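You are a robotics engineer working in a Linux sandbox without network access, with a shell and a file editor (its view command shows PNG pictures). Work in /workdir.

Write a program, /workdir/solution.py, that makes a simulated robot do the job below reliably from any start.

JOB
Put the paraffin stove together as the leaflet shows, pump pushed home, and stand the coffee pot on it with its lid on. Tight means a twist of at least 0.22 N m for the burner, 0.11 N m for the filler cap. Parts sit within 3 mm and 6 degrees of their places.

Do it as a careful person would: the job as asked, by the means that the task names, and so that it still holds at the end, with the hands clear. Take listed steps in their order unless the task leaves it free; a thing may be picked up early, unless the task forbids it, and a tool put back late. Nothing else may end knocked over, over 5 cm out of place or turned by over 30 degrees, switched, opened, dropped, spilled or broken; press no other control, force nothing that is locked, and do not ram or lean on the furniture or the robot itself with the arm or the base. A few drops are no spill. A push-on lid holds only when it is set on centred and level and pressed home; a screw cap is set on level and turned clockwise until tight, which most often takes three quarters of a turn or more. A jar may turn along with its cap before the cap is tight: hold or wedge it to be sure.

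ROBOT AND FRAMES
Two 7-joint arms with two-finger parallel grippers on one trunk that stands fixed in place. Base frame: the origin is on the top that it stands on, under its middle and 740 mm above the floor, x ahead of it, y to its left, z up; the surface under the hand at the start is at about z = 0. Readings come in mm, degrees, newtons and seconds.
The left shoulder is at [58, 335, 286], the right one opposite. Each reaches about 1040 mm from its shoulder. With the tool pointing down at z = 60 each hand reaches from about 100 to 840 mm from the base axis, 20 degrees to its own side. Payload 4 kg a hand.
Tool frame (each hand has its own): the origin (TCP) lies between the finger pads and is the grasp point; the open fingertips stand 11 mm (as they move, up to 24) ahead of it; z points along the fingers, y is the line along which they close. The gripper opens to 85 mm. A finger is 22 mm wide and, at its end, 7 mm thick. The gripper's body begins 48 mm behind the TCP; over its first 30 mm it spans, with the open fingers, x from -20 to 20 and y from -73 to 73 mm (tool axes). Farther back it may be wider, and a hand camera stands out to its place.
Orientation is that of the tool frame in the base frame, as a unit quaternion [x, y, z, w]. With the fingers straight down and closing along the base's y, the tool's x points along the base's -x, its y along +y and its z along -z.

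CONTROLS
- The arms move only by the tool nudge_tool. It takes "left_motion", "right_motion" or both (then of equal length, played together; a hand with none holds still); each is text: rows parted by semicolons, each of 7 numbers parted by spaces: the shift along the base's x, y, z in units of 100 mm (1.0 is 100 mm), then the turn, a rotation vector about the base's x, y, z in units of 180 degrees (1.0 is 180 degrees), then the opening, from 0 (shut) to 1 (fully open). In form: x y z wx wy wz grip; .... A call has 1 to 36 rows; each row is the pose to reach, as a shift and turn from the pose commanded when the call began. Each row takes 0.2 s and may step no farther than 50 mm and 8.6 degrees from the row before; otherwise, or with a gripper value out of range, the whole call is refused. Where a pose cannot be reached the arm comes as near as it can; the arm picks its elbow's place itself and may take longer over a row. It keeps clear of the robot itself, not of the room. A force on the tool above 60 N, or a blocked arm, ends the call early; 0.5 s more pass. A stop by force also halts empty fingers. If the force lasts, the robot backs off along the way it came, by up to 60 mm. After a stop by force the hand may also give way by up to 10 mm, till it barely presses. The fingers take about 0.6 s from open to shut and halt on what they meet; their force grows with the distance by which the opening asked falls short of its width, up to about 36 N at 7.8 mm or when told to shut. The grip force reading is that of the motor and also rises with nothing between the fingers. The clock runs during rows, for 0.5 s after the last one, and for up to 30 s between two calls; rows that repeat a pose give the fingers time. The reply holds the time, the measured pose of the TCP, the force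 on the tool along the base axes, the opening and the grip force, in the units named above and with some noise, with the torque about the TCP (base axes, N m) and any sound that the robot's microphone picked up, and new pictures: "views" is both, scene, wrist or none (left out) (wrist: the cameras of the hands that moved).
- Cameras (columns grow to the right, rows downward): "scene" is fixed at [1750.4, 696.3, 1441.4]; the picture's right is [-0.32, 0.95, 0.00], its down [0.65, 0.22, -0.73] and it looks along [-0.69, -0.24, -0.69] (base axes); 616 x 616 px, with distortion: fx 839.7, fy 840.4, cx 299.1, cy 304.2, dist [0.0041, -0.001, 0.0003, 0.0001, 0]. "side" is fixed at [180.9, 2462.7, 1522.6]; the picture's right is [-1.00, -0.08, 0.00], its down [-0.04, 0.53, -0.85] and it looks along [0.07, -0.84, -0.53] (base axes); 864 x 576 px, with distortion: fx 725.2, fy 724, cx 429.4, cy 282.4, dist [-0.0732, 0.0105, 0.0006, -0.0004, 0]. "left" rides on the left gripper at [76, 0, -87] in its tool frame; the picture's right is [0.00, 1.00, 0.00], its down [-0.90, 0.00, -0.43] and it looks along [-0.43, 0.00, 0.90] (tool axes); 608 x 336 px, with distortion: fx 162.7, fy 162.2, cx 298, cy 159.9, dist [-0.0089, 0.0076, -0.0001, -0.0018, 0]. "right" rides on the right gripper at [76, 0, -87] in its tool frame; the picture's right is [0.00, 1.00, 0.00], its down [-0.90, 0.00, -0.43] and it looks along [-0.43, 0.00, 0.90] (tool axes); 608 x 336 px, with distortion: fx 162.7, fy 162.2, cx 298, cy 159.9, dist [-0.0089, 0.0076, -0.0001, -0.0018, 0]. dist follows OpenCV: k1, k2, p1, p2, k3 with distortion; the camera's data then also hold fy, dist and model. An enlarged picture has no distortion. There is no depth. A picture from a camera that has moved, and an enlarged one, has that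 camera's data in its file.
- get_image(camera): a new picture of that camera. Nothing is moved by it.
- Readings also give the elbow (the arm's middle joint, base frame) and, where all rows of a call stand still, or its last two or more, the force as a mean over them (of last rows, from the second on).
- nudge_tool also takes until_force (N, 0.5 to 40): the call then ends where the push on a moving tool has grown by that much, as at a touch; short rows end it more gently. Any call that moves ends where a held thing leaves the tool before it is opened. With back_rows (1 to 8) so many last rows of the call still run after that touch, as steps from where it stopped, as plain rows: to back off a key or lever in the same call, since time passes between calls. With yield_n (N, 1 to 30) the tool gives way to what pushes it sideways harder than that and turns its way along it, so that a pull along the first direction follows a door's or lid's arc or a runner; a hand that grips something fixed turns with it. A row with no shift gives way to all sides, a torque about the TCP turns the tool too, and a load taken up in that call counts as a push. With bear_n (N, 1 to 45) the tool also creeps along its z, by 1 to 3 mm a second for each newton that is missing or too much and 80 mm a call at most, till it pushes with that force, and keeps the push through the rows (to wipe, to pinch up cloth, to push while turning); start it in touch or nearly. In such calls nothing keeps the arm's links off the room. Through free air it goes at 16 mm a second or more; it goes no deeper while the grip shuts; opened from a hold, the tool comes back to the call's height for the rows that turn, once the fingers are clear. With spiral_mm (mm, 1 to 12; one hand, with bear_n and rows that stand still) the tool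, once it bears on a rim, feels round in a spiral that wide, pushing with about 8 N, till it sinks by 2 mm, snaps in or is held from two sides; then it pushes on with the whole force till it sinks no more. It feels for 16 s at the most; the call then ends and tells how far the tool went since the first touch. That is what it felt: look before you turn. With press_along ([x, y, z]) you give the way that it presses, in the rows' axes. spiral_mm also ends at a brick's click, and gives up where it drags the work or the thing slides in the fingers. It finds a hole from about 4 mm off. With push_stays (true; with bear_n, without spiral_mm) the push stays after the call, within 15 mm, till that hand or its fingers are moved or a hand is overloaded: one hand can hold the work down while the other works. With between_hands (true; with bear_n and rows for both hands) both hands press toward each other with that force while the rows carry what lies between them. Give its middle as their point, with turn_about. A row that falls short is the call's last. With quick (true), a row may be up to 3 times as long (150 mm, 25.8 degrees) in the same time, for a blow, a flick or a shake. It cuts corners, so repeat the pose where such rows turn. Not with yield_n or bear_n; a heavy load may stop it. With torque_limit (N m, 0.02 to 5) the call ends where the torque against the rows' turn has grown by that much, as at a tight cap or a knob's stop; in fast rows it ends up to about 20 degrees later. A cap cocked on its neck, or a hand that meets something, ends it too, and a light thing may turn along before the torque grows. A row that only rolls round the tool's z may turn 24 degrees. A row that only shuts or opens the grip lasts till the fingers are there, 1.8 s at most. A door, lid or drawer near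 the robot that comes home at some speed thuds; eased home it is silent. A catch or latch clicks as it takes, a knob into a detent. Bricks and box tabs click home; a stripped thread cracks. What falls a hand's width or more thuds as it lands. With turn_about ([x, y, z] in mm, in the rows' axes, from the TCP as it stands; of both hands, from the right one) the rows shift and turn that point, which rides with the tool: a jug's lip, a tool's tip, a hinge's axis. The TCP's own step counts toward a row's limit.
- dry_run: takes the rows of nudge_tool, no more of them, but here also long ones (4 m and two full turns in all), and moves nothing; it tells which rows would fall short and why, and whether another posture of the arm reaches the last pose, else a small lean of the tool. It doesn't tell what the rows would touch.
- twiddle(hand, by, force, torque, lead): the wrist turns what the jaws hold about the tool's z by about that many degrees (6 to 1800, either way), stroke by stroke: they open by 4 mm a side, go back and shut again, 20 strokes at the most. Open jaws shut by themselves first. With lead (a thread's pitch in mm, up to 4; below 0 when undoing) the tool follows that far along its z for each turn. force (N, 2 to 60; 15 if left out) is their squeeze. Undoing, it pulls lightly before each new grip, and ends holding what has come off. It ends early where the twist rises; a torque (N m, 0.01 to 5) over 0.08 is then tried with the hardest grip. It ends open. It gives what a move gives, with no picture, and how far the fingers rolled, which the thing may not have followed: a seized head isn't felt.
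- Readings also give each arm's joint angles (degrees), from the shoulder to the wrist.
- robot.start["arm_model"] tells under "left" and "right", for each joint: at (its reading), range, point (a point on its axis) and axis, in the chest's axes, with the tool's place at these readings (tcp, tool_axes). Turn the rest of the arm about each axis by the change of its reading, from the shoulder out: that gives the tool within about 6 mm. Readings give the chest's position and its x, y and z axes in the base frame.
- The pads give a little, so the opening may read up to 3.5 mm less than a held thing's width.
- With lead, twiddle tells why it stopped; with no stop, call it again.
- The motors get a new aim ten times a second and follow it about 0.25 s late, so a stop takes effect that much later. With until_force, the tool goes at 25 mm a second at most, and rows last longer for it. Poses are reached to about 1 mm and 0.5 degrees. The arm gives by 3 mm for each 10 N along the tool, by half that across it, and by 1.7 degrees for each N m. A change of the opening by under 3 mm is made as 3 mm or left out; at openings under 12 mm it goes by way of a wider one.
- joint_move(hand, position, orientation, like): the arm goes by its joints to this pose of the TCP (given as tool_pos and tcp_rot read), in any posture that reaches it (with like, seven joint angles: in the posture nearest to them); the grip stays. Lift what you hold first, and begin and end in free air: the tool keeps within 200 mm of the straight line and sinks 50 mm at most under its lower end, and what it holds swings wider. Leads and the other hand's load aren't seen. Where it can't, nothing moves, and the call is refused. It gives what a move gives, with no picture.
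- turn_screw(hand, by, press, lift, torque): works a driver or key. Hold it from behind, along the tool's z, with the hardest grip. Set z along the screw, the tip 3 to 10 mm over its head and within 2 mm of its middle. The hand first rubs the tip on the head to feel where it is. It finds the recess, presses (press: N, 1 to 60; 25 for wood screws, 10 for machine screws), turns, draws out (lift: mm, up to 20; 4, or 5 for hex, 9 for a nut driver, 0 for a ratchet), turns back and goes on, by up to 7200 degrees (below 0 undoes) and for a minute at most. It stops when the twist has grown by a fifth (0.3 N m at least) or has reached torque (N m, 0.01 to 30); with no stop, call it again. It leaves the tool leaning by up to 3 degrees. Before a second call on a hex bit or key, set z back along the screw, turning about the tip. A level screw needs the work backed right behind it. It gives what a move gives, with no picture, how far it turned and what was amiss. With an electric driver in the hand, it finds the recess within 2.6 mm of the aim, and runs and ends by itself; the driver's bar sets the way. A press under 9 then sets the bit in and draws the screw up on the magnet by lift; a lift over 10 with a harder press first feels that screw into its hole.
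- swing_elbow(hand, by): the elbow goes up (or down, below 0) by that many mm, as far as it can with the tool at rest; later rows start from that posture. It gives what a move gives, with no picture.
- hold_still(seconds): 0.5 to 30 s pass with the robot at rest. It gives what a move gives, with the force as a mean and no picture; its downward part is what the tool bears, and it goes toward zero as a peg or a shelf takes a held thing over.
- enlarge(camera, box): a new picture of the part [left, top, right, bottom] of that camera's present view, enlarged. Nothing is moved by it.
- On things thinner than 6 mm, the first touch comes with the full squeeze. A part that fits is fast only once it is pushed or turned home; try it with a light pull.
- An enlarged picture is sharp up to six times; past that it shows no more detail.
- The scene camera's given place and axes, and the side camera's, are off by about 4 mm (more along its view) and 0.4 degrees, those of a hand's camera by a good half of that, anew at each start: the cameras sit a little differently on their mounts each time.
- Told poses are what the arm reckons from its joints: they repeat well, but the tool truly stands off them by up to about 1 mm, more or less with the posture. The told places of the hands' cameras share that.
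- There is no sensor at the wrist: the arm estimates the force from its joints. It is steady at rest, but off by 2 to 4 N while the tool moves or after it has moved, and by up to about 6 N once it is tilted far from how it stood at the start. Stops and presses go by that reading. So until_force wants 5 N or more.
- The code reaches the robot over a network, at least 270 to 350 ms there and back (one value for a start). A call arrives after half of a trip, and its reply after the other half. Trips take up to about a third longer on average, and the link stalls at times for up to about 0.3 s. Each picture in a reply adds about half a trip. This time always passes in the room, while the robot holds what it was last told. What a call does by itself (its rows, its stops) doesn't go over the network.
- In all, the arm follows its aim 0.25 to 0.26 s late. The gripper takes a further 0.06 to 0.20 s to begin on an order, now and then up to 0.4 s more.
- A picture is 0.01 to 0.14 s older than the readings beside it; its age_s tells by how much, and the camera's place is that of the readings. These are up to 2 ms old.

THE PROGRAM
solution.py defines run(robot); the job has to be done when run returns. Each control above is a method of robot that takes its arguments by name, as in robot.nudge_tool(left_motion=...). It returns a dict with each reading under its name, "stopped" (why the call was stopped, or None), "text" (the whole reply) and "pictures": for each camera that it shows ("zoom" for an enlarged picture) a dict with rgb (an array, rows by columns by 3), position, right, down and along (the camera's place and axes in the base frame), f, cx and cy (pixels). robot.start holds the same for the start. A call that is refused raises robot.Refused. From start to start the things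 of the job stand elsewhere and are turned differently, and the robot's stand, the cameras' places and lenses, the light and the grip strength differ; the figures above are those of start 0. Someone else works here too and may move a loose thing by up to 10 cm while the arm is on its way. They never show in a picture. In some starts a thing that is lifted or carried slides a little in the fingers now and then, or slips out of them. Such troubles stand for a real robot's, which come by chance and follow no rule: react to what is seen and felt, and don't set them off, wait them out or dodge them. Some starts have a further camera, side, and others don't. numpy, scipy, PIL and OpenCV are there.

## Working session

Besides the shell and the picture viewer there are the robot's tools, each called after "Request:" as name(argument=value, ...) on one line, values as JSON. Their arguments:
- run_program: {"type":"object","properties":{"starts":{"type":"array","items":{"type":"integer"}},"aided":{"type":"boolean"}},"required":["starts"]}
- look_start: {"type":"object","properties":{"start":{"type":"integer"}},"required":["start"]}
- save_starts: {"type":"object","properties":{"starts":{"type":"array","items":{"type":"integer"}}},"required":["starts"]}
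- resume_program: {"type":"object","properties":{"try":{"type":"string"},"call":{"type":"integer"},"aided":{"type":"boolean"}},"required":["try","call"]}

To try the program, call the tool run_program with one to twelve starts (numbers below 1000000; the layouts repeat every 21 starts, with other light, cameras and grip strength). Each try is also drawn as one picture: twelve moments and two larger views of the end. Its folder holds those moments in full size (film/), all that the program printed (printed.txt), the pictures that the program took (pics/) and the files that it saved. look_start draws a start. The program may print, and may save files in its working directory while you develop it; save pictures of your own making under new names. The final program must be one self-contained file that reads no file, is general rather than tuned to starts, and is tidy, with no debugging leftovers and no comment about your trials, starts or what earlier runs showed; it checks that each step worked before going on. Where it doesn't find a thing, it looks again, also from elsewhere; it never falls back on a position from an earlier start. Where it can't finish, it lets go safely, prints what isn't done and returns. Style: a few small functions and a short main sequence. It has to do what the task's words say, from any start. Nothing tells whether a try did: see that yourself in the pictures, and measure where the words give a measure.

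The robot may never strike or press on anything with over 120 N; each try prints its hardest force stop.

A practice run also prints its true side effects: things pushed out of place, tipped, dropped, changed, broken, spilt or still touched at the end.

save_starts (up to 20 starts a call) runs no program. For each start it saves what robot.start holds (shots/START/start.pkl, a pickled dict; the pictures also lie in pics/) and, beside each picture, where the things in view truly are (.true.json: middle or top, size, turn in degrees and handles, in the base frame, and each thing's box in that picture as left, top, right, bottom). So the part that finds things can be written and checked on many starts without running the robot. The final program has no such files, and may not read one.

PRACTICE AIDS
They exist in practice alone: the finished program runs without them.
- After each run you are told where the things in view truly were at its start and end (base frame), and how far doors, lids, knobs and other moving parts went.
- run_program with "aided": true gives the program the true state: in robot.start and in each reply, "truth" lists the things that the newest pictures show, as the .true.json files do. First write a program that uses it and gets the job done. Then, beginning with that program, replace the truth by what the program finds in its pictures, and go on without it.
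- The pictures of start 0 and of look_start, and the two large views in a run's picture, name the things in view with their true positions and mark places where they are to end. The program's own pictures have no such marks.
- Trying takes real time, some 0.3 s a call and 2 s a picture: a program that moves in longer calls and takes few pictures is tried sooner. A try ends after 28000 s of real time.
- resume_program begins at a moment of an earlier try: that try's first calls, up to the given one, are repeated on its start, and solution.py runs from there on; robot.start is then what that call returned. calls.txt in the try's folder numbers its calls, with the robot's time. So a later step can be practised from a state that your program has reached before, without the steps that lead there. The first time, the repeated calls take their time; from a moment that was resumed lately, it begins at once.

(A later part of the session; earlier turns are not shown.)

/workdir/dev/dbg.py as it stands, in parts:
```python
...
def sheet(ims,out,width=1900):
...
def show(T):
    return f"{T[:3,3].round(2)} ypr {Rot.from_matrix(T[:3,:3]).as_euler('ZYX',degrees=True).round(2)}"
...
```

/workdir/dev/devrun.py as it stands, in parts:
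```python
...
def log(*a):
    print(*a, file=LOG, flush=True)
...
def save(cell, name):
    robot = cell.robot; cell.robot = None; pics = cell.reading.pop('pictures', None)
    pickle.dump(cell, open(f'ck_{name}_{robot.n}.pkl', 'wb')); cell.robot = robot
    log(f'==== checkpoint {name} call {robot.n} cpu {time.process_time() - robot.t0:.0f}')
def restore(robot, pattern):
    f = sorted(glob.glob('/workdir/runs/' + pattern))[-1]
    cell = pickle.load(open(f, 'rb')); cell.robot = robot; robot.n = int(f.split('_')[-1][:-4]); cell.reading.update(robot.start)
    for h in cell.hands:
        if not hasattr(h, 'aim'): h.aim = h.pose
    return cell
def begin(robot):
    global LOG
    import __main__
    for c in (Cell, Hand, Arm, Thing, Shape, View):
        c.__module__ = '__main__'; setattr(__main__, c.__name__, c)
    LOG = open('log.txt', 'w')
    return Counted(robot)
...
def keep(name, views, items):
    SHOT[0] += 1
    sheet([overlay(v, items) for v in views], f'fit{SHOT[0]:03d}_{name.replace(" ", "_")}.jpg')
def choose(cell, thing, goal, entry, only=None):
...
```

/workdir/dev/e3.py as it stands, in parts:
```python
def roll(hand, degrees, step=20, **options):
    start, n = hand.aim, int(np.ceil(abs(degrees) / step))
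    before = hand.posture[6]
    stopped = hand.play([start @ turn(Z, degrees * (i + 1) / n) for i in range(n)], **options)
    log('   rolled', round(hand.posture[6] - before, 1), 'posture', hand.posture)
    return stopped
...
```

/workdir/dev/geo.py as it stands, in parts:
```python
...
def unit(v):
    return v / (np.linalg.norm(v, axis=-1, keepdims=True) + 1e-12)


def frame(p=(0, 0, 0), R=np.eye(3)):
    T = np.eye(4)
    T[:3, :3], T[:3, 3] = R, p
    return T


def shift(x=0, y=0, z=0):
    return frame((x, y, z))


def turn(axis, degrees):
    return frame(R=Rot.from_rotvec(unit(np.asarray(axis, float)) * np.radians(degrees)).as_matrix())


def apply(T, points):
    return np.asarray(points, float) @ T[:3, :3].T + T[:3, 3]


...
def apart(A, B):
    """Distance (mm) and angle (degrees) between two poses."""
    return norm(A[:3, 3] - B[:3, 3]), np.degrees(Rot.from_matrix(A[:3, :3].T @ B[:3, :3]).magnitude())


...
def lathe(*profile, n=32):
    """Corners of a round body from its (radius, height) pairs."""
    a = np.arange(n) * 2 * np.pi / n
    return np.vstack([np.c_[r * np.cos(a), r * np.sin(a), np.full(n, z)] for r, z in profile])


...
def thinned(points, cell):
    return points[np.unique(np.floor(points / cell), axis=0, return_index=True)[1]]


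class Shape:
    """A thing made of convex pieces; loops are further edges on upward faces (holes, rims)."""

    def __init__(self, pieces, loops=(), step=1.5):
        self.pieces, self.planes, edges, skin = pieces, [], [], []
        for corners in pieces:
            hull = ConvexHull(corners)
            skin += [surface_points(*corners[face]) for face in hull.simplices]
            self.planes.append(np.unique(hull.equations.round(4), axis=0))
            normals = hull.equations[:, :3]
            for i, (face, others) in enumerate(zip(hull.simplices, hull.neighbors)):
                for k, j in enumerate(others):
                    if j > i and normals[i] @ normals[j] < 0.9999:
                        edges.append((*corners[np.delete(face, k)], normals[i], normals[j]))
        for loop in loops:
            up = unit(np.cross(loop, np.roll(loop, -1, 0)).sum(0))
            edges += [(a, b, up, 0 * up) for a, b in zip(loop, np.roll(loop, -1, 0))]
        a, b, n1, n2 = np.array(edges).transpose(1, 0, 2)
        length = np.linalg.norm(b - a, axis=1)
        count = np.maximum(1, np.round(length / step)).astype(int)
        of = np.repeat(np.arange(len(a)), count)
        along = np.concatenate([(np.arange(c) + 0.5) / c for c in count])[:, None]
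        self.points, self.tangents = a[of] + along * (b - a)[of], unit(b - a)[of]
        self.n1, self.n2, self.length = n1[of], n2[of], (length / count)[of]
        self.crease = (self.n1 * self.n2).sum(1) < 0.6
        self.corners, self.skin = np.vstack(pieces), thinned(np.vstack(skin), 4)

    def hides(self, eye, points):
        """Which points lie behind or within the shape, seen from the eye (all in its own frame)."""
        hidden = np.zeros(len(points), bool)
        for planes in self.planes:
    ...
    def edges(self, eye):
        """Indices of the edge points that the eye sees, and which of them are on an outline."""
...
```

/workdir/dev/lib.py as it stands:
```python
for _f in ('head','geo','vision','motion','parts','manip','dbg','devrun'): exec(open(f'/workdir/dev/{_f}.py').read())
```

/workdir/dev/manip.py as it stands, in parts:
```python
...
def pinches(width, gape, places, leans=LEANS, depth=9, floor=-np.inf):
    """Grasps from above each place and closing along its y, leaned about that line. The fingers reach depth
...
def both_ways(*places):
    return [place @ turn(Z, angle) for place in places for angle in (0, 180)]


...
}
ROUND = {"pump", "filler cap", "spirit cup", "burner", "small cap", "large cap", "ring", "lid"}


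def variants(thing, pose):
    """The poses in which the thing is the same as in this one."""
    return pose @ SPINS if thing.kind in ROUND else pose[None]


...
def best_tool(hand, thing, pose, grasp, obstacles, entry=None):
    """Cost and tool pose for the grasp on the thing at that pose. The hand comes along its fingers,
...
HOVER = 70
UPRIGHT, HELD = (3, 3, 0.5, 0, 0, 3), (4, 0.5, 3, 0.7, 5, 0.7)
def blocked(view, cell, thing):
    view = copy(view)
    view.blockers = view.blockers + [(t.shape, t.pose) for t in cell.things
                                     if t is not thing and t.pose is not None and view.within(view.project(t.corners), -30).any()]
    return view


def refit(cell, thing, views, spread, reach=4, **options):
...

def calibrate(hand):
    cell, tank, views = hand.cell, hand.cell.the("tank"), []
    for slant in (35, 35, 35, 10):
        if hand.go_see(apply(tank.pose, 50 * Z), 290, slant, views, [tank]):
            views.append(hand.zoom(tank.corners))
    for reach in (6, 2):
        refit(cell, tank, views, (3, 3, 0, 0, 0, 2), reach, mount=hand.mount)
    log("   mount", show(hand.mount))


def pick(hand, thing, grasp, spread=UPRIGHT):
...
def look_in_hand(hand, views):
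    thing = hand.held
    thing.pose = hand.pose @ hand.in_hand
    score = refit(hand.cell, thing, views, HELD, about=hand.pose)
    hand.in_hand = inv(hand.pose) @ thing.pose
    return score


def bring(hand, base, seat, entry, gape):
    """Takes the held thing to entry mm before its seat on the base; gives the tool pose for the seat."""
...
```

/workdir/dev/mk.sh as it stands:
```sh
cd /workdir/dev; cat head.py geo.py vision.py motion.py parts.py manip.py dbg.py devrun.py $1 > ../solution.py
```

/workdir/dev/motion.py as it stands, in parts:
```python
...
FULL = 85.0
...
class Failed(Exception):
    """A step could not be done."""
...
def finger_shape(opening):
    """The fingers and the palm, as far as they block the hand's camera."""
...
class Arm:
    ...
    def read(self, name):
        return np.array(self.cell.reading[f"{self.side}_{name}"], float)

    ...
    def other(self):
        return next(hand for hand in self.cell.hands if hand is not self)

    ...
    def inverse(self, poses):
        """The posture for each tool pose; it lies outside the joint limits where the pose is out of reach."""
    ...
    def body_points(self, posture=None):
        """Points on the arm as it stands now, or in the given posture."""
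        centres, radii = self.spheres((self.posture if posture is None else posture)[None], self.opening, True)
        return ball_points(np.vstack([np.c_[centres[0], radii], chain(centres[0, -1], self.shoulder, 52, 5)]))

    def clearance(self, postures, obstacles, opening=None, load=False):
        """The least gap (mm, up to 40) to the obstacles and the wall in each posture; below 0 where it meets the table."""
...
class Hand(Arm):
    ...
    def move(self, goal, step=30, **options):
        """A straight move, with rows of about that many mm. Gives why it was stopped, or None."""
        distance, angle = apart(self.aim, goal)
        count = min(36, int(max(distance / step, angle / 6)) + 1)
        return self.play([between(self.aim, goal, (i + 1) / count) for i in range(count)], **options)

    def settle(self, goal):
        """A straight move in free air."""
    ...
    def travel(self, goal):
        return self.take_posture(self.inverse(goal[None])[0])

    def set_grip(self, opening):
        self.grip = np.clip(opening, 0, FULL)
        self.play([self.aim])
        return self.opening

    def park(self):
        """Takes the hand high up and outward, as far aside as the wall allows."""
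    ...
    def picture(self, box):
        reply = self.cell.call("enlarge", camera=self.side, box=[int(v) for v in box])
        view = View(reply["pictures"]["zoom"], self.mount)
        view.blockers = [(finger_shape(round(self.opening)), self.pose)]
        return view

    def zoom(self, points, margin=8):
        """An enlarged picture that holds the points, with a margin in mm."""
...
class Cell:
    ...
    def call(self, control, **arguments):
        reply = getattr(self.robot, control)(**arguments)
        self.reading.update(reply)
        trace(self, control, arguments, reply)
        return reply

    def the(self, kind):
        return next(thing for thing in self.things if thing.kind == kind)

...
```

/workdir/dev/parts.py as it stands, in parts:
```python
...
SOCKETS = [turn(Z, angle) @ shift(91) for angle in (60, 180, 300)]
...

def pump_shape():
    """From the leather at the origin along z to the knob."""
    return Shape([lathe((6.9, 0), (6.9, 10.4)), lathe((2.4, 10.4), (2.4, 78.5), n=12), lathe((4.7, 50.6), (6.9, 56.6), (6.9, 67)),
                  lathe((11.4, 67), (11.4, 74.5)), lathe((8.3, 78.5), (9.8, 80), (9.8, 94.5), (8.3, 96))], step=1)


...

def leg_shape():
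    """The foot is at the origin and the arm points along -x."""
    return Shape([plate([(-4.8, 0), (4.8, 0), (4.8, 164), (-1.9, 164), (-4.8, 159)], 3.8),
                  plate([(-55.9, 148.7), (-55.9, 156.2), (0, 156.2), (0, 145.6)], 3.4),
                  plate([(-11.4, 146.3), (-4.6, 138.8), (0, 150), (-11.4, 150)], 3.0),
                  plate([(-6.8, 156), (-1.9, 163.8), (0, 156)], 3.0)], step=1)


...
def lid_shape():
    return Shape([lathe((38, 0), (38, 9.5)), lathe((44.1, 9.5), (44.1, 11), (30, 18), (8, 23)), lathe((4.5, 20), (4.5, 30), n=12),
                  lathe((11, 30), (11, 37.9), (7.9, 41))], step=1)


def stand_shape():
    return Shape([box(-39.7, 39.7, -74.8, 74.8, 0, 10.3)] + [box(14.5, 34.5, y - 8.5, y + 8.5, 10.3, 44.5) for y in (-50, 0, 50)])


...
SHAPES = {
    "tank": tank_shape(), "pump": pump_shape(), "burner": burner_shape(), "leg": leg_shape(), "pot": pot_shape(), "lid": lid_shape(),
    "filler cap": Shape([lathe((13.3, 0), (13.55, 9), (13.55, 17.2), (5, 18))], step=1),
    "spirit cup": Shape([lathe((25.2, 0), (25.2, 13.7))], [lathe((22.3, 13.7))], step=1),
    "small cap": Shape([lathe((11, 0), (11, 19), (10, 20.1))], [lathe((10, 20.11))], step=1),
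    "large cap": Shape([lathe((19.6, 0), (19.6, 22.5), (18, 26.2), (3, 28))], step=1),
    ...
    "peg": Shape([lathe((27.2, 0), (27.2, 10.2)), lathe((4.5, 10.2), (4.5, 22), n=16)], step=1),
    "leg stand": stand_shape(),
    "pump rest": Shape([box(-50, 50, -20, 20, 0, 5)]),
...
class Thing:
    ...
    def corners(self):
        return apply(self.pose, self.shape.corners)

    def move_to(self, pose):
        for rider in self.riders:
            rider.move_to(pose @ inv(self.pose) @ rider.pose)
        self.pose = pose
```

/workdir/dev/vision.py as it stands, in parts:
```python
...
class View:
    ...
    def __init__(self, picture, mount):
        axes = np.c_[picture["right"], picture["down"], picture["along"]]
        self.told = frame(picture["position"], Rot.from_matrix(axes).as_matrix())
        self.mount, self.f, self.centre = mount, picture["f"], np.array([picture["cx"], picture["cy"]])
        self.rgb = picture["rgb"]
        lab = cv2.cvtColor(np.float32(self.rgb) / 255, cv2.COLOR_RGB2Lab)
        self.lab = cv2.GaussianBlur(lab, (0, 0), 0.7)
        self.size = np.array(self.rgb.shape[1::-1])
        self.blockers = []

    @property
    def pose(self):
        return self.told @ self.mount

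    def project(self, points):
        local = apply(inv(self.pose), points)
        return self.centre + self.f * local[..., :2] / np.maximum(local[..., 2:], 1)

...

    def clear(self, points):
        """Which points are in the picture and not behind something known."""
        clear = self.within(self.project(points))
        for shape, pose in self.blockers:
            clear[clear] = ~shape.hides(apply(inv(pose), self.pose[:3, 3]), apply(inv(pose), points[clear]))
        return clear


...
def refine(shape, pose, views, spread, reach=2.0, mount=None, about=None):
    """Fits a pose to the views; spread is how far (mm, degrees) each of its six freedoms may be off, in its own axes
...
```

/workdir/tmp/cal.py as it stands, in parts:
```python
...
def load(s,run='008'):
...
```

View /workdir/tmp/m.png

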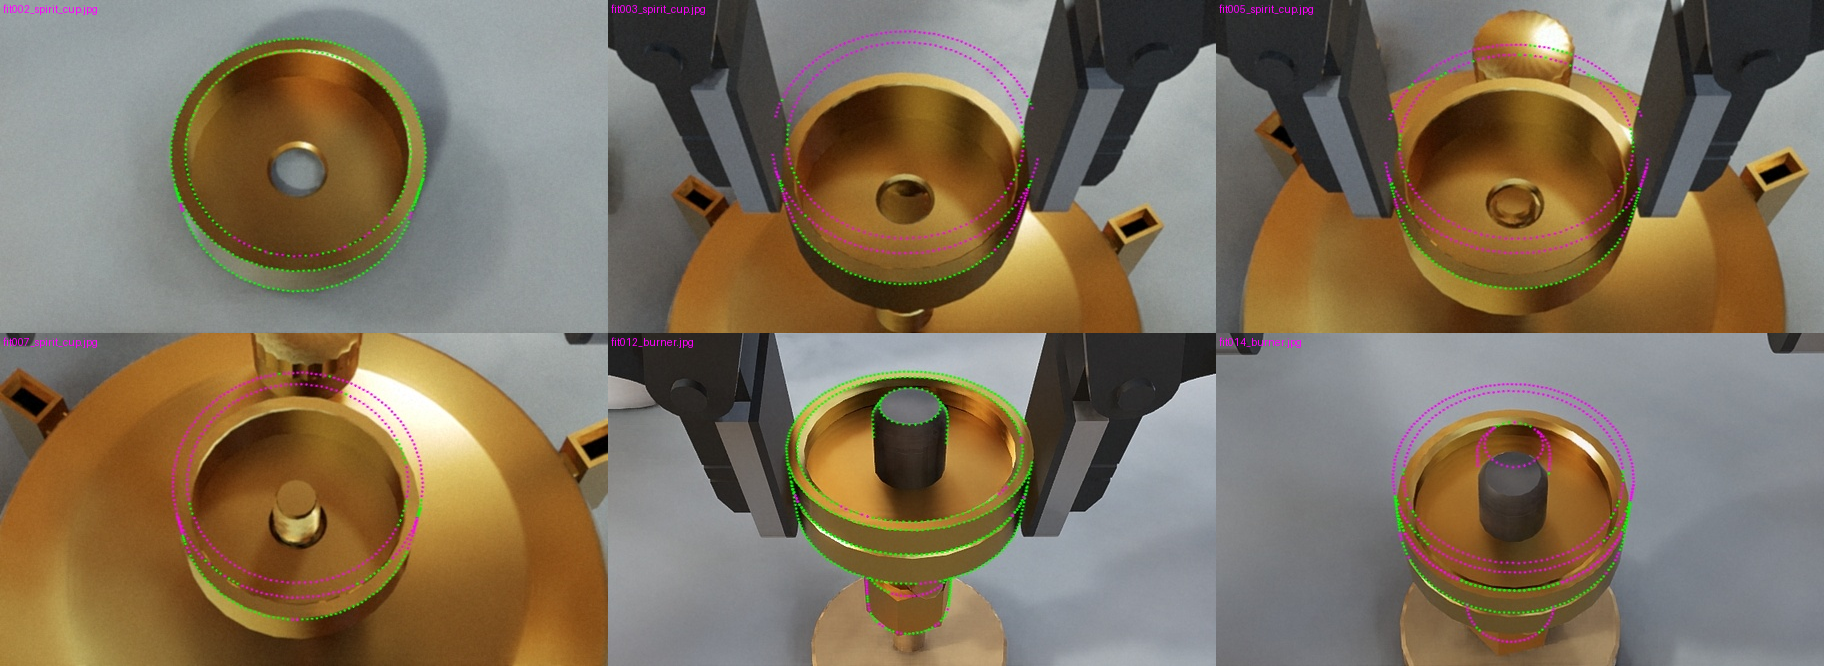

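```bash
cd /workdir; cat >> dev/vision.py <<'E'


def edge_maps(view, blur):
    """For each of eight directions, how clear an edge runs that way within blur pixels of each pixel."""
    lab = cv2.GaussianBlur(view.lab, (0, 0), max(0.3, blur / 4))
    gx, gy = (cv2.Sobel(lab, cv2.CV_32F, dx, 1 - dx) / 8 for dx in (1, 0))
    xx, yy, xy = (gx * gx).sum(2), (gy * gy).sum(2), (gx * gy).sum(2)
    power, across = np.hypot(xx - yy, 2 * xy), np.arctan2(2 * xy, xx - yy)
    strength = power / (power + 1.5 ** 2) * (0.7 + 0.3 * power / (power + 25))
    strength *= power > 0.5 * cv2.dilate(power, np.ones((3, 3)))
    disc = cv2.getStructuringElement(cv2.MORPH_ELLIPSE, (2 * round(blur) + 1,) * 2)
    maps = np.array([cv2.dilate(strength * np.maximum(0, -np.cos(across - k * np.pi / 4)) ** 3, disc) for k in range(8)], np.float32)
    maps -= 0.5 * np.roll(maps, 4, 0)
    return np.array([cv2.GaussianBlur(m, (0, 0), blur / 2) for m in maps])


def matches(shape, poses, view, maps, count):
    """How well about count of the shape's edge points lie on edges of the view, in each of many poses."""
    local = np.float32(inv(view.pose) @ poses)
    eyes = -np.einsum("nji,nj->ni", local[:, :3, :3], local[:, :3, 3])
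    _, first, group = np.unique(np.round(7 * unit(eyes - shape.middle)) @ [1, 20, 400], return_index=True, return_inverse=True)
    scores = np.zeros(len(poses))
    for g, i in enumerate(first):
        index, outline = shape.edges(eyes[i])
        weight = np.cumsum(shape.length[index] * np.where(outline, 1, 0.5))
        index = index[np.searchsorted(weight, (np.arange(count) + 0.5) / count * weight[-1])]
        members = np.flatnonzero(group == g)
        for part in np.array_split(members, 1 + len(members) * count // 200000):
            R = local[part, :3, :3]
            p, t = R @ np.float32(shape.points[index].T) + local[part, :3, 3:], R @ np.float32(shape.tangents[index].T)
            u, v = p[:, 0] / np.maximum(p[:, 2], 1), p[:, 1] / np.maximum(p[:, 2], 1)
            way = np.rint(np.arctan2(t[:, 1] - v * t[:, 2], t[:, 0] - u * t[:, 2]) * (8 / np.pi)).astype(int) % 8
            u, v = (np.clip(np.rint(view.f * w + c), 0, n - 1).astype(int) for w, c, n in zip((u, v), view.centre, view.size))
            scores[part] = maps[way, v, u].mean(1)
    return scores


def search(shape, poses, views, slack, number):
    """That number of unlike poses which suit the views best, from many that lie about slack mm apart."""
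    maps = []
    for view in views:
        distance = np.median(norm(poses[:, :3, 3] - view.pose[:3, 3], axis=1))
        maps.append(edge_maps(view, max(1, 0.5 * slack * view.f / distance)) * view.open_pixels())
    for count, kept in ((24, max(1500, len(poses) // 15)), (150, 1500)):
        scores = sum(matches(shape, poses, view, m, count) for view, m in zip(views, maps))
        poses = poses[np.argsort(-scores)[:kept]]
    marks, best = poses[:, :3, :3] @ shape.marks.T + poses[:, :3, 3:], []
    while len(poses) and len(best) < number:
        best.append(poses[0])
        unlike = norm(marks - marks[0], axis=1).max(1) > 2 * slack
        poses, marks = poses[unlike], marks[unlike]
    return best
E
python3 - <<'E'
import re
p='/workdir/dev/vision.py'; s=open(p).read()
s=s.replace('''    def clear(self, points):''','''    def open_pixels(self):
        """A mask of the pixels that lie inside the picture's border and don't show the fingers."""
        mask = np.zeros(self.size[::-1], np.uint8)
        mask[2:-2, 2:-2] = 1
        for piece in self.fingers:
            cv2.fillConvexPoly(mask, cv2.convexHull(np.int32(self.project(piece).clip(-1e4, 1e4))), 0)
        return mask

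    def clear(self, points):''')
s=s.replace("        self.blockers = []\n","        self.blockers, self.fingers = [], []\n")
open(p,'w').write(s)
p='/workdir/dev/geo.py'; s=open(p).read()
s=s.replace('''        self.corners, self.skin = np.vstack(pieces), thinned(np.vstack(skin), 4)
''','''        self.corners, self.skin = np.vstack(pieces), thinned(np.vstack(skin), 4)
        low, high = self.corners.min(0), self.corners.max(0)
        self.middle, self.round = (low + high) / 2, round
        self.marks = np.array([low, high, low * [1, 0, 0] + high * [0, 1, 1]]) * ([0, 0, 1] if round else 1)
''')
s=s.replace("def __init__(self, pieces, loops=(), step=1.5):","def __init__(self, pieces, loops=(), step=1.5, round=False):")
s=s.replace("np.maximum(1, np.round(length / step))","np.maximum(1, np.rint(length / step))")
open(p,'w').write(s)
E
ls runs/015_start7/pics | head -40; cat runs/015_start7/calls.txt | sed -n '140,146p' | cut -c1-200
```

```text
183_zoom.json
183_zoom.png
184_zoom.json
184_zoom.png
194_zoom.json
194_zoom.png
203_zoom.json
203_zoom.png
204_zoom.json
204_zoom.png
206_zoom.json
206_zoom.png
207_zoom.json
207_zoom.png
213_zoom.json
213_zoom.png
218_zoom.json
218_zoom.png
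221_zoom.json
221_zoom.png
231_zoom.json
231_zoom.png
242_zoom.json
242_zoom.png
243_zoom.json
243_zoom.png
245_zoom.json
245_zoom.png
246_zoom.json
246_zoom.png
252_zoom.json
252_zoom.png
140 362.3 s twiddle
141 362.6 s enlarge
142 363.2 s enlarge
143 364.8 s nudge_tool
144 368.7 s joint_move
145 371.6 s joint_move
146 374.4 s joint_move
```

```bash
cd /workdir; python3 - <<'E'
p='/workdir/dev/geo.py'; s=open(p).read()
s=s.replace("step=1.5, round=False","step=1.5, symmetric=False").replace("self.middle, self.round = (low + high) / 2, round","self.middle, self.symmetric = (low + high) / 2, symmetric").replace("if round else 1","if symmetric else 1")
open(p,'w').write(s)
p='/workdir/dev/parts.py'; s=open(p).read()
s=s.replace('''def pump_shape():''','''def turned_shape(*profiles, rims=(), step=1):
    """A round thing, from the profiles of its pieces and the (radius, height) of further rims."""
    sides = 48 if max(profiles[0])[0] > 50 else 32
    return Shape([lathe(*profile, n=sides) for profile in profiles], [lathe(rim) for rim in rims], step, symmetric=True)


def pump_shape():''')
a=s.index('    return Shape([lathe((6.9, 0)'); b=s.index('def leg_shape')
s=s[:a]+'''    return turned_shape([(6.9, 0), (6.9, 10.4)], [(2.4, 10.4), (2.4, 78.5)], [(4.7, 50.6), (6.9, 56.6), (6.9, 67)],
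                        [(11.4, 67), (11.4, 74.5)], [(8.3, 78.5), (9.8, 80), (9.8, 94.5), (8.3, 96)])


def burner_shape():
    return turned_shape([(10.3, 0), (10.3, 15)], [(23.5, 35.7), (23.5, 43.8)], [(23.5, 43.8), (23.5, 50)],
                        [(7, 40), (7, 55.8), (5.6, 58)], rims=[(21.5, 50)])


'''+s[b:]
a=s.index('    return Shape([lathe((38, 0)'); b=s.index('def stand_shape')
s=s[:a]+'''    return turned_shape([(38, 0), (38, 9.5)], [(44.1, 9.5), (44.1, 11), (30, 18), (8, 23)], [(4.5, 20), (4.5, 30)],
                        [(11, 30), (11, 37.9), (7.9, 41)])


'''+s[b:]
a=s.index('    "filler cap": Shape'); b=s.index('    "leg stand"')
s=s[:a]+'''    "filler cap": turned_shape([(13.3, 0), (13.55, 9), (13.55, 17.2), (5, 18)]),
    "spirit cup": turned_shape([(25.2, 0), (25.2, 13.7)], rims=[(22.3, 13.7)]),
    "small cap": turned_shape([(11, 0), (11, 19), (10, 20.1)], rims=[(10, 20.11)]),
    "large cap": turned_shape([(19.6, 0), (19.6, 22.5), (18, 26.2), (3, 28)]),
    "ring": turned_shape([(80.1, 0), (80.1, 8)], rims=[(34.1, 8)], step=1.5),
    "peg": turned_shape([(27.2, 0), (27.2, 10.2)], [(4.5, 10.2), (4.5, 22)]),
'''+s[b:]
open(p,'w').write(s)
p='/workdir/dev/manip.py'; s=open(p).read()
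s=s.replace('ROUND = {"pump", "filler cap", "spirit cup", "burner", "small cap", "large cap", "ring", "lid"}\n','').replace("thing.kind in ROUND","thing.shape.symmetric")
open(p,'w').write(s)
p='/workdir/dev/motion.py'; s=open(p).read()
s=s.replace("        view.blockers = [(finger_shape(round(self.opening)), self.pose)]\n","        fingers = finger_shape(round(self.opening))\n        view.blockers, view.fingers = [(fingers, self.pose)], [apply(self.pose, piece) for piece in fingers.pieces]\n")
open(p,'w').write(s)
E
grep -l '"f": 16' runs/0*/pics/*left.json | head -20; python3 - <<'E'
import glob,json
for f in sorted(glob.glob('/workdir/runs/01*/pics/*.json'))+sorted(glob.glob('/workdir/runs/00[5-9]*/pics/*.json')):
    d=json.load(open(f))
    if d['f']<200: print(f,round(d['f']),end='; ')
E
```

```text
runs/003_start1/pics/000_left.json
runs/003_start1/pics/001_left.json
runs/004_start1/pics/000_left.json
runs/005_start1/pics/000_left.json
runs/005_start1/pics/096_left.json
runs/005_start1/pics/102_left.json
runs/005_start1/pics/109_left.json
runs/005_start1/pics/115_left.json
runs/005_start1/pics/121_left.json
runs/005_start1/pics/127_left.json
runs/005_start1/pics/133_left.json
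runs/005_start1/pics/139_left.json
runs/005_start1/pics/144_left.json
runs/005_start1/pics/150_left.json
runs/005_start1/pics/156_left.json
runs/005_start1/pics/161_left.json
runs/005_start1/pics/167_left.json
runs/005_start1/pics/172_left.json
runs/005_start1/pics/178_left.json
runs/005_start1/pics/183_left.json
/workdir/runs/010_start7/pics/000_left.json 163; /workdir/runs/010_start7/pics/000_right.json 163; /workdir/runs/014_start7/pics/218_zoom.json 178; /workdir/runs/005_start1/pics/000_left.json 163; /workdir/runs/005_start1/pics/000_right.json 163; /workdir/runs/005_start1/pics/006_right.json 163; /workdir/runs/005_start1/pics/012_right.json 163; /workdir/runs/005_start1/pics/019_right.json 163; /workdir/runs/005_start1/pics/025_right.json 163; /workdir/runs/005_start1/pics/031_right.json 163; /workdir/runs/005_start1/pics/037_right.json 163; /workdir/runs/005_start1/pics/044_right.json 163; /workdir/runs/005_start1/pics/050_right.json 163; /workdir/runs/005_start1/pics/056_right.json 163; /workdir/runs/005_start1/pics/063_right.json 163; /workdir/runs/005_start1/pics/070_right.json 163; /workdir/runs/005_start1/pics/076_right.json 163; /workdir/runs/005_start1/pics/082_right.json 163; /workdir/runs/005_start1/pics/088_right.json 163; /workdir/runs/005_start1/pics/096_left.json 163; /workdir/runs/005_start1/pics/102_left.json 163; /workdir/runs/005_start1/pics/109_left.json 163; /workdir/runs/005_start1/pics/115_left.json 163; /workdir/runs/005_start1/pics/121_left.json 163; /workdir/runs/005_start1/pics/127_left.json 163; /workdir/runs/005_start1/pics/133_left.json 163; /workdir/runs/005_start1/pics/139_left.json 163; /workdir/runs/005_start1/pics/144_left.json 163; /workdir/runs/005_start1/pics/150_left.json 163; /workdir/runs/005_start1/pics/156_left.json 163;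 /workdir/runs/005_start1/pics/161_left.json 163; /workdir/runs/005_start1/pics/167_left.json 163; /workdir/runs/005_start1/pics/172_left.json 163; /workdir/runs/005_start1/pics/178_left.json 163; /workdir/runs/005_start1/pics/183_left.json 163; /workdir/runs/006_start1/pics/000_left.json 163; /workdir/runs/006_start1/pics/000_right.json 163; /workdir/runs/006_start1/pics/034_right.json 163; /workdir/runs/006_start1/pics/035_right.json 163; /workdir/runs/007_start0/pics/000_left.json 163; /workdir/runs/007_start0/pics/000_right.json 163; /workdir/runs/007_start0/pics/003_zoom.json 161; /workdir/runs/007_start0/pics/006_zoom.json 161; /workdir/runs/007_start0/pics/008_zoom.json 161; /workdir/runs/007_start0/pics/010_zoom.json 161; /workdir/runs/007_start12/pics/000_left.json 163; /workdir/runs/007_start12/pics/000_right.json 163; /workdir/runs/007_start12/pics/003_zoom.json 161; /workdir/runs/007_start12/pics/006_zoom.json 161; /workdir/runs/007_start12/pics/008_zoom.json 161; /workdir/runs/007_start12/pics/010_zoom.json 161; /workdir/runs/008_start0/pics/000_left.json 163; /workdir/runs/008_start0/pics/000_right.json 163; /workdir/runs/008_start0/pics/003_zoom.json 161; /workdir/runs/008_start0/pics/006_zoom.json 161; /workdir/runs/008_start0/pics/009_zoom.json 161; /workdir/runs/008_start0/pics/011_zoom.json 161; /workdir/runs/008_start0/pics/013_zoom.json 161; /workdir/runs/008_start0/pics/016_zoom.json 161; /workdir/runs/008_start1/pics/000_left.json 163; /workdir/runs/008_start1/pics/000_right.json 163; /workdir/runs/008_start1/pics/003_zoom.json 161; /workdir/runs/008_start1/pics/006_zoom.json 161; /workdir/runs/008_start1/pics/008_zoom.json 161; /workdir/runs/008_start1/pics/011_zoom.json 161; /workdir/runs/008_start1/pics/013_zoom.json 161; /workdir/runs/008_start1/pics/016_zoom.json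 161; /workdir/runs/008_start12/pics/000_left.json 163; /workdir/runs/008_start12/pics/000_right.json 163; /workdir/runs/008_start12/pics/003_zoom.json 161; /workdir/runs/008_start12/pics/006_zoom.json 161; /workdir/runs/008_start12/pics/008_zoom.json 161; /workdir/runs/008_start12/pics/011_zoom.json 161; /workdir/runs/008_start12/pics/013_zoom.json 161; /workdir/runs/008_start12/pics/016_zoom.json 161; /workdir/runs/008_start17/pics/000_left.json 163; /workdir/runs/008_start17/pics/000_right.json 163; /workdir/runs/008_start17/pics/003_zoom.json 161; /workdir/runs/008_start17/pics/006_zoom.json 161; /workdir/runs/008_start17/pics/008_zoom.json 161; /workdir/runs/008_start17/pics/010_zoom.json 161; /workdir/runs/008_start17/pics/013_zoom.json 161; /workdir/runs/008_start17/pics/016_zoom.json 161; /workdir/runs/008_start2/pics/000_left.json 163; /workdir/runs/008_start2/pics/000_right.json 163; /workdir/runs/008_start2/pics/003_zoom.json 161; /workdir/runs/008_start2/pics/006_zoom.json 161; /workdir/runs/008_start2/pics/008_zoom.json 161; /workdir/runs/008_start2/pics/011_zoom.json 161; /workdir/runs/008_start2/pics/013_zoom.json 161; /workdir/runs/008_start2/pics/016_zoom.json 161; /workdir/runs/008_start3/pics/000_left.json 163; /workdir/runs/008_start3/pics/000_right.json 163; /workdir/runs/008_start3/pics/003_zoom.json 161; /workdir/runs/008_start3/pics/006_zoom.json 161; /workdir/runs/008_start3/pics/008_zoom.json 161; /workdir/runs/008_start3/pics/011_zoom.json 161; /workdir/runs/008_start3/pics/013_zoom.json 161; /workdir/runs/008_start3/pics/016_zoom.json 161; /workdir/runs/008_start4/pics/000_left.json 163; /workdir/runs/008_start4/pics/000_right.json 163; /workdir/runs/008_start4/pics/003_zoom.json 161; /workdir/runs/008_start4/pics/006_zoom.json 161; /workdir/runs/008_start4/pics/008_zoom.json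 161; /workdir/runs/008_start4/pics/011_zoom.json 161; /workdir/runs/008_start4/pics/013_zoom.json 161; /workdir/runs/008_start4/pics/016_zoom.json 161; /workdir/runs/008_start9/pics/000_left.json 163; /workdir/runs/008_start9/pics/000_right.json 163; /workdir/runs/008_start9/pics/003_zoom.json 161; /workdir/runs/008_start9/pics/006_zoom.json 161; /workdir/runs/008_start9/pics/008_zoom.json 161; /workdir/runs/008_start9/pics/011_zoom.json 161; /workdir/runs/008_start9/pics/013_zoom.json 161; /workdir/runs/008_start9/pics/016_zoom.json 161; 
```

```bash
cd /workdir; python3 - <<'E'
p='/workdir/dev/manip.py'; s=open(p).read()
s=s.replace('''def calibrate(hand):''','''def locate(cell, thing, views, poses, slack, spread, about=None):
    """Fits the thing from the best of many poses that lie about slack mm apart."""
    views = [blocked(view, cell, thing) for view in views]
    starts = [thing.pose] + search(thing.shape, poses, views, slack, 4)
    fits = [refine(thing.shape, pose, views, spread, slack + 1, about=about) for pose in starts]
    pose, score = max(fits, key=lambda fit: fit[1])
    log(f"   located {thing.kind} {score:.2f} {show(pose)} moved {show(inv(thing.pose) @ pose)}", np.round([f[1] for f in fits], 2))
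    keep(thing.kind, views, [(thing.shape, pose)])
    thing.move_to(pose)
    return score


def grid(x=0, y=0, z=0, step=2):
    """Shifts up to those distances either way."""
    axes = [np.arange(-(reach // step), reach // step + 1) * step for reach in (x, y, z)]
    shifts = np.tile(np.eye(4), (np.prod([len(a) for a in axes]), 1, 1))
    shifts[:, :3, 3] = np.stack(np.meshgrid(*axes), -1).reshape(-1, 3)
    return shifts


def turns(axis, reach, step):
    return np.array([turn(axis, angle) for angle in np.arange(-(reach // step), reach // step + 1) * step])


def product(A, B):
    return (A[:, None] @ B).reshape(-1, 4, 4)


def calibrate(hand):''')
s=s.replace("score = refit(hand.cell, thing, views, HELD, about=hand.pose)","""poses = hand.pose @ product(grid(x=14, z=14), turns(Y, 20, 2 if thing.kind in ("leg", "pump") else 5)) @ hand.in_hand
    score = locate(hand.cell, thing, views, poses, 2, HELD, about=hand.pose)""")
open(p,'w').write(s)
E
cat > dev/x.py <<'E'
def lower(hand, tool, way, past=15, force=10):
    s = hand.move(frame(-past * way) @ tool, 2, until_force=force)
    r = hand.cell.call('hold_still', seconds=0.5)
    log('   lowered', s is not None, 'short', round((hand.pose - tool)[:3, 3] @ way, 2), 'F', r[hand.side + '_contact_force'])
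def let_go(hand, gape, base=None):
    thing = hand.held; thing.pose = hand.pose @ hand.in_hand
    hand.set_grip(gape); hand.held = None
    if base: base.riders.append(thing)
    hand.settle(hand.aim @ shift(z=-HOVER))
HOLDS = pinches(10.6, 34, both_ways(*(s @ shift(4.5, 0, 48) for s in SOCKETS)))
def steady(hand, tank, worker_points):
    cell = hand.cell
    obstacles = cell.obstacles(extra=np.vstack([hand.other.body_points(), worker_points]))
    opts = []
    for g in HOLDS:
        c, tool = best_tool(hand, tank, tank.pose, g, cell.obstacles(tank, *tank.riders, extra=worker_points))
        gap = hand.clearance(hand.inverse(tool[None]), cKDTree(worker_points), 34)[0]
        opts.append((c + (40 - gap) / 5, gap, g, tool))
    opts.sort(key=lambda o: o[0]); log('holds', [(round(o[0], 1), round(o[1]), HOLDS.index(o[2]) if 0 else round(o[2].cost, 1)) for o in opts[:5]])
    g, tool = opts[0][2:]
    hand.set_grip(FULL)
    if not hand.travel(tool @ shift(z=-HOVER)): raise Failed('no way')
    about = tank.pose @ product(grid(6, 6), turns(Z, 12, 2))
    locate(cell, tank, [hand.zoom(tank.corners)], about, 2, UPRIGHT)
    tool = tank.pose @ g.pose; hand.grip = g.gape
    hand.settle(tool @ shift(z=-30)); hand.move(tool, 5, until_force=10)
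    log('hold width', hand.set_grip(0))
def check(hand, thing, base, spread=(2, 2, 2, 3, 3, 0)):
    locate(hand.cell, thing, [hand.zoom(thing.corners, 15)], grid(6, 6, 12) @ thing.pose, 2, spread)
    log(thing.kind, 'in', base.kind, show(inv(base.pose) @ thing.pose))
E
cat > dev/e5.py <<'E'
def run(robot):
    robot = begin(robot); cell = restore(robot, '015_start7/ck_peg_*')
    L, R = cell.hands
    tank, cup, burner, peg = (cell.the(k) for k in ('tank', 'spirit cup', 'burner', 'peg'))
    for t in cell.things: t.shape = SHAPES[t.kind]
    cup.pose = tank.pose @ shift(z=90); burner.pose = peg.pose @ shift(z=12)
    pickle.dump([(R.set_grip(w), R.pose, R.picture([0, 0, 608, 336])) for w in (60, 40, 22, 4, 85)], open('fingers.pkl', 'wb'))
    seat = shift(z=93)
    hand, g = choose(cell, burner, tank.pose @ seat, 11, lambda g: g.cost == 0)
    log('width', pick(hand, burner, g)); hand.settle(shift(z=60) @ hand.aim)
    tool = best_tool(hand, burner, tank.pose @ seat, g, cell.obstacles(), 11)[1]
    pts = np.vstack([hand.body_points(q) for q in hand.inverse(np.array([shift(z=z) @ tool @ turn(Z, a) for a in (-60, -30, 0, 30, 60, 90) for z in (0, 50)]))])
    hand.park()
    steady(hand.other, tank, pts)
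    tool, way = bring(hand, tank, seat, 11, g.gape)
    lower(hand, tool, way, 0)
    save(cell, 'burner')
    for i in range(6):
        r = cell.call('twiddle', hand=hand.side, by=360, lead=2, torque=0.35, force=20)
        log('   short', (hand.pose - tool)[:3, 3], r.get('stopped'), hand.other.pose[:3, 3], hand.other.read('contact_force'), hand.other.read('ft_torque'))
        if 'stopped: the twist' in r['text']: break
    hand.held = None; hand.aim = hand.pose; hand.grip = hand.opening; burner.pose = tank.pose @ seat; tank.riders.append(burner)
    hand.set_grip(g.gape); hand.settle(shift(z=HOVER) @ hand.aim)
    check(hand, burner, tank)
    hand.park()
    o = hand.other; o.set_grip(34); o.settle(o.aim @ shift(z=-HOVER)); o.set_grip(FULL)
    locate(cell, tank, [o.zoom(tank.corners)], tank.pose @ product(grid(6, 6), turns(Z, 12, 2)), 2, UPRIGHT)
    save(cell, 'screwed')
E
sh dev/mk.sh "x.py e5.py"
```

```text
(no output)
```

Request:
resume_program(try="015_start7", call=205)

```text
start 7: the program ran to its end; ended at 727 s after 57 calls; force stops 0; side effects: none; picture: runs/016_start7/film.png
truly, at the start (base frame, mm): stove tank middle [377.0, 35.0, 52.0], turned -1.0 degrees; pump plunger middle [176.0, -182.0, 20.0], turned 31.0 degrees; spirit cup middle [202.0, -58.0, 7.0], turned 49.0 degrees; small burner cap middle [375.0, -110.0, 10.0], turned -164.0 degrees; large burner cap middle [159.0, 117.0, 14.0], turned 35.0 degrees; stove leg middle [485.0, 250.0, 99.0], turned -149.0 degrees; stove leg middle [459.0, 293.0, 99.0], turned -149.0 degrees; stove leg middle [433.0, 336.0, 99.0], turned -149.0 degrees; pot ring middle [344.0, 561.0, 5.0], turned -151.0 degrees; copper coffee pot middle [451.0, -338.0, 46.0], turned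 104.0 degrees; coffee pot lid middle [488.0, -142.0, 21.0], turned 65.0 degrees; filler cap middle [219.0, 168.0, 9.0], turned 162.0 degrees; burner middle [201.0, 418.0, 20.0], turned 121.0 degrees; stove leaflet middle [684.0, -111.0, 133.0], turned -90.0 degrees; leg stand middle [454.0, 290.0, 23.0], turned -59.0 degrees; burner peg middle [245.0, 245.0, 12.0], turned -90.0 degrees
truly, at the end (base frame, mm): stove tank middle [382.0, 36.0, 52.0], turned -7.0 degrees; pump plunger middle [459.0, 25.0, 38.0], turned 83.0 degrees; spirit cup middle [385.0, 36.0, 97.0], turned -136.0 degrees; small burner cap middle [375.0, -110.0, 10.0], turned -164.0 degrees; large burner cap middle [159.0, 117.0, 14.0], turned 35.0 degrees; stove leg middle [485.0, 250.0, 99.0], turned -149.0 degrees; stove leg middle [459.0, 293.0, 99.0], turned -149.0 degrees; stove leg middle [433.0, 336.0, 99.0], turned -149.0 degrees; pot ring middle [344.0, 561.0, 5.0], turned -151.0 degrees; copper coffee pot middle [451.0, -338.0, 46.0], turned 104.0 degrees; coffee pot lid middle [488.0, -142.0, 21.0], turned 65.0 degrees; filler cap middle [355.0, -7.0, 87.0], turned 148.0 degrees; burner middle [385.0, 35.0, 122.0], turned -81.0 degrees; burner peg middle [245.0, 244.0, 12.0], turned -90.0 degrees; pump rest middle [177.0, -181.0, 11.0], turned -60.0 degrees; leg stand middle [454.0, 290.0, 23.0], turned -59.0 degrees
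```

```bash
cd /workdir; grep -v "joint_move\|enlarge" runs/016_start7/log.txt | cut -c1-330; cat runs/016_start7/printed.txt | tail
```

```text
#206 t=492.9 nudge_tool  R p=[253.9, 229.3, 135.9] F=[-0.9, -0.1, 0.3] T=[0.07, 0.0, -0.09] w=60.5 
#208 t=494.8 nudge_tool  R p=[253.9, 229.3, 135.9] F=[-1.0, -0.1, 0.3] T=[0.09, -0.01, -0.09] w=40.3 
#210 t=497.1 nudge_tool  R p=[253.9, 229.3, 135.9] F=[-1.0, -0.2, 0.5] T=[0.08, -0.04, -0.09] w=22.3 
#212 t=499.1 nudge_tool  R p=[253.9, 229.3, 135.9] F=[-0.9, -0.2, 0.4] T=[0.09, 0.01, -0.07] w=4.9 
#214 t=501.4 nudge_tool  R p=[253.9, 229.3, 135.8] F=[-0.9, -0.2, 0.3] T=[0.08, -0.02, -0.09] w=85.1 
plans burner [(0.3, 'right', 0.0), (inf, 'left', 0.0)]
#216 t=503.1 nudge_tool  R p=[253.9, 229.3, 135.8] F=[-0.9, -0.3, 0.4] T=[0.11, -0.01, -0.09] w=85.1 
   fit burner 0.76 [244.93 245.7   11.95] ypr [-89.98   0.    -0.  ] moved [0.51 0.22 0.16] ypr [0.08 0.   0.  ]
#220 t=518.4 nudge_tool  R p=[244.7, 246.0, 97.8] F=[-0.9, -1.5, 0.8] T=[0.25, -0.01, 0.07] w=67.1 
#221 t=520.5 nudge_tool {'until_force': 10} R p=[244.5, 245.5, 67.2] F=[-0.8, -0.1, 0.5] T=[0.02, 0.03, 0.02] w=67.1 
#222 t=522.4 nudge_tool  R p=[244.5, 245.5, 67.7] F=[-1.2, -0.2, 1.2] T=[0.0, -0.03, -0.02] w=47.5 
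width 47.5
#223 t=523.9 nudge_tool  R p=[245.0, 245.3, 127.9] F=[0.4, 0.0, -1.6] T=[-0.07, -0.05, 0.02] w=47.5 
holds [(np.float64(4.0), 40, 2.1), (np.float64(8.9), 10, 0.9), (np.float64(inf), -57, 0.0), (np.float64(inf), -56, 0.2), (np.float64(inf), -27, 0.2)]
#227 t=537.5 nudge_tool  L p=[223.1, 612.9, 594.2] F=[0.6, -1.7, -1.1] T=[0.36, 0.17, 0.12] w=85.1 
   located tank 0.48 [383.92  34.03   0.39] ypr [-7.81 -0.    0.  ] moved [-0.3   0.67 -0.11] ypr [-5.74 -0.    0.  ] [0.38 0.47 0.44 0.35 0.48]
#232 t=549.4 nudge_tool  L p=[262.3, 51.2, 84.8] F=[1.3, -0.7, 1.5] T=[0.17, 0.34, 0.12] w=33.7 
#233 t=551.4 nudge_tool {'until_force': 10} L p=[280.8, 48.5, 60.0] F=[1.0, -1.7, 1.5] T=[0.29, 0.38, 0.26] w=33.7 
#234 t=552.9 nudge_tool  L p=[280.5, 48.2, 60.4] F=[1.2, -2.7, 1.5] T=[0.1, 0.29, 0.24] w=10.4 
hold width 10.4
#238 t=562.4 nudge_tool  R p=[383.3, 34.1, 200.2] F=[0.1, -0.4, -2.0] T=[0.01, -0.01, -0.03] w=47.2 
   located burner 0.78 [384.03  33.16 144.39] ypr [-127.98    0.17    0.39] moved [ 0.54  0.69 -0.06] ypr [-0.05  0.13  0.36] [0.78 0.42 0.43 0.46 0.43]
   fit tank 0.68 [384.49  35.1    0.63] ypr [-7.59 -0.    0.  ] moved [0.42 1.13 0.23] ypr [0.23 0.   0.  ]
#241 t=565.2 nudge_tool  R p=[384.6, 35.8, 168.5] F=[-1.0, -1.4, -1.9] T=[0.23, -0.07, -0.04] w=47.2 
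   located burner 0.80 [384.43  35.48 112.49] ypr [-127.5     0.26   -0.11] moved [ 0.17 -0.7  -0.19] ypr [-0.02 -0.02 -0.1 ] [0.8  0.47 0.45 0.45 0.8 ]
   fit tank 0.66 [384.34  35.24   0.47] ypr [-7.57 -0.    0.  ] moved [-0.17  0.12 -0.16] ypr [0.02 0.   0.  ]
#244 t=567.7 nudge_tool  R p=[384.7, 35.9, 165.2] F=[0.0, -0.4, -1.0] T=[0.04, 0.08, 0.07] w=47.2 
#245 t=570.4 nudge_tool {'until_force': 10} R p=[384.2, 35.3, 154.9] F=[-0.9, -0.4, 0.8] T=[0.02, -0.06, 0.04] w=47.2 stopped in row 8 (right hand): the force on the tool changed by as much as was asked; the commanded pose now lies on the row's line, as far along as the tool got
#246 t=571.8 hold_still {'seconds': 0.5} 
   lowered True short 5.43 F [-0.8, -0.2, 0.8]
==== checkpoint burner call 246 cpu 5
#247 t=594.7 twiddle {'by': 360, 'lead': 2, 'torque': 0.35, 'force': 20} R p=[385.0, 34.7, 153.5] F=[0.2, -1.1, 0.6] T=[0.14, 0.14, -0.01] w=70.4 fingers rolled: 360.0 | strokes: 3
   short [ 0.42 -1.13  4.03] None [280.6  48.4  60.3] [ 0.8 -2.3  1.6] [0.14 0.2  0.29]
#248 t=627.8 twiddle {'by': 360, 'lead': 2, 'torque': 0.35, 'force': 20} R p=[384.8, 34.6, 152.4] F=[-0.8, -1.2, 1.1] T=[0.11, -0.02, 0.04] w=70.4 fingers rolled: 360.0 | strokes: 4
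   short [ 0.22 -1.23  2.93] None [280.6  48.5  60.3] [ 0.9 -2.   1.8] [0.18 0.21 0.28]
#249 t=662.0 twiddle {'by': 360, 'lead': 2, 'torque': 0.35, 'force': 20} R p=[384.6, 35.0, 150.5] F=[-0.1, 0.1, -0.8] T=[-0.09, 0.1, 0.0] w=70.4 fingers rolled: 360.0 | strokes: 4
   short [ 0.02 -0.83  1.03] None [280.6  48.4  60.3] [ 1.9 -2.6  1.1] [0.54 0.43 0.2 ]
#250 t=696.3 twiddle {'by': 360, 'lead': 2, 'torque': 0.35, 'force': 20} R p=[384.6, 34.8, 149.3] F=[-0.8, -2.3, 0.1] T=[0.38, 0.08, -0.02] w=70.4 fingers rolled: 360.0 | strokes: 4
   short [ 0.02 -1.03 -0.17] None [280.7  48.5  60.3] [ 2.7 -1.9  0.7] [0.49 0.33 0.16]
#251 t=708.5 twiddle {'by': 360, 'lead': 2, 'torque': 0.35, 'force': 20} R p=[385.0, 34.6, 149.2] F=[-1.3, -0.8, -0.3] T=[0.14, -0.09, 0.05] w=70.0 fingers rolled: 2.0 | strokes: 2 | stopped: the twist at the wrist rose to the torque asked for
   short [ 0.42 -1.23 -0.27] the twist at the wrist rose to the torque asked for [280.4  48.7  60.3] [ 1.4 -1.1 -0.1] [0.34 0.5  0.11]
#252 t=710.1 nudge_tool  R p=[385.0, 34.6, 149.1] F=[-1.4, -0.8, -0.5] T=[0.13, -0.12, 0.06] w=67.1 
#253 t=711.5 nudge_tool  R p=[384.9, 33.8, 220.2] F=[-0.9, -0.2, -0.4] T=[-0.07, -0.11, 0.04] w=67.1 
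#254 t=712.6 nudge_tool  R p=[385.5, 34.7, 218.4] F=[-0.6, -1.5, 0.4] T=[0.16, 0.0, 0.01] w=67.1 
   located burner 0.74 [384.72  35.79  93.46] ypr [-7.57  0.14 -0.02] moved [ 0.3   0.59 -0.01] ypr [ 0.    0.14 -0.02] [0.74 0.47 0.74 0.74 0.53]
burner in tank [ 0.3   0.59 92.99] ypr [ 0.    0.14 -0.02]
#259 t=723.5 nudge_tool  L p=[280.5, 48.6, 60.3] F=[2.0, -1.8, -0.1] T=[0.21, 0.4, 0.17] w=34.4 
#260 t=725.0 nudge_tool  L p=[239.3, 53.6, 116.7] F=[1.9, -2.3, -0.4] T=[0.29, 0.21, 0.2] w=34.4 
#261 t=726.6 nudge_tool  L p=[239.7, 54.7, 116.5] F=[1.8, -2.2, -0.5] T=[0.29, 0.24, 0.15] w=85.1 
   located tank 0.49 [383.97  35.14   0.3 ] ypr [-7.81 -0.    0.  ] moved [-0.36 -0.15 -0.17] ypr [-0.24 -0.    0.  ] [0.48 0.48 0.48 0.49 0.3 ]
==== checkpoint screwed call 262 cpu 6
```

```bash
cd /workdir
cat > tmp/t1.py <<'E'
exec(open('/workdir/dev/lib.py').read())
import __main__
F=pickle.load(open('/workdir/runs/016_start7/fingers.pkl','rb'))
ims=[]
for w,pose,v in F:
    im=np.ascontiguousarray(v.rgb[:,:,::-1]); im=cv2.resize(im,None,fx=1.5,fy=1.5,interpolation=cv2.INTER_CUBIC)
    for piece in finger_shape(round(w)).pieces:
        cv2.polylines(im,[cv2.convexHull(np.int32(1.5*v.project(apply(pose,piece))))],True,(0,255,255),1)
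    ims.append(im[170:,150:760])
sheet(ims,'/workdir/tmp/m.png')
E
python3 tmp/t1.py
cat > dev/e6.py <<'E'
def run(robot):
    robot = begin(robot); cell = restore(robot, '016_start7/ck_screwed_*')
    L, R = cell.hands
    tank, burner = cell.the('tank'), cell.the('burner')
    for kind, z, entry in (('small cap', 45, 14), ('large cap', 45, 22)):
        thing = cell.the(kind)
        hand, g = choose(cell, thing, burner.pose @ shift(z=z), entry)
        log('width', pick(hand, thing, g)); hand.settle(shift(z=60) @ hand.aim)
        tool, way = bring(hand, burner, shift(z=z), entry, g.gape)
        lower(hand, tool, way); let_go(hand, g.gape, burner)
        check(hand, thing, tank)
    save(cell, 'caps')
    legs = [t for t in cell.things if t.kind == 'leg']
    for thing, socket in zip(legs, SOCKETS):
        seat = socket @ shift(z=18)
        hand, g = choose(cell, thing, tank.pose @ seat, 40)
        log('width', pick(hand, thing, g, (2, 2, 1, 2, 2, 3))); hand.settle(shift(z=60) @ hand.aim)
        tool, way = bring(hand, tank, seat, 40, g.gape)
        save(cell, 'leg')
        lower(hand, tool, way, 20); let_go(hand, g.gape, tank)
        check(hand, thing, tank, (2, 2, 2, 3, 3, 3))
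    save(cell, 'legs')
E
sh dev/mk.sh "x.py e6.py"
```

```text
(no output)
```

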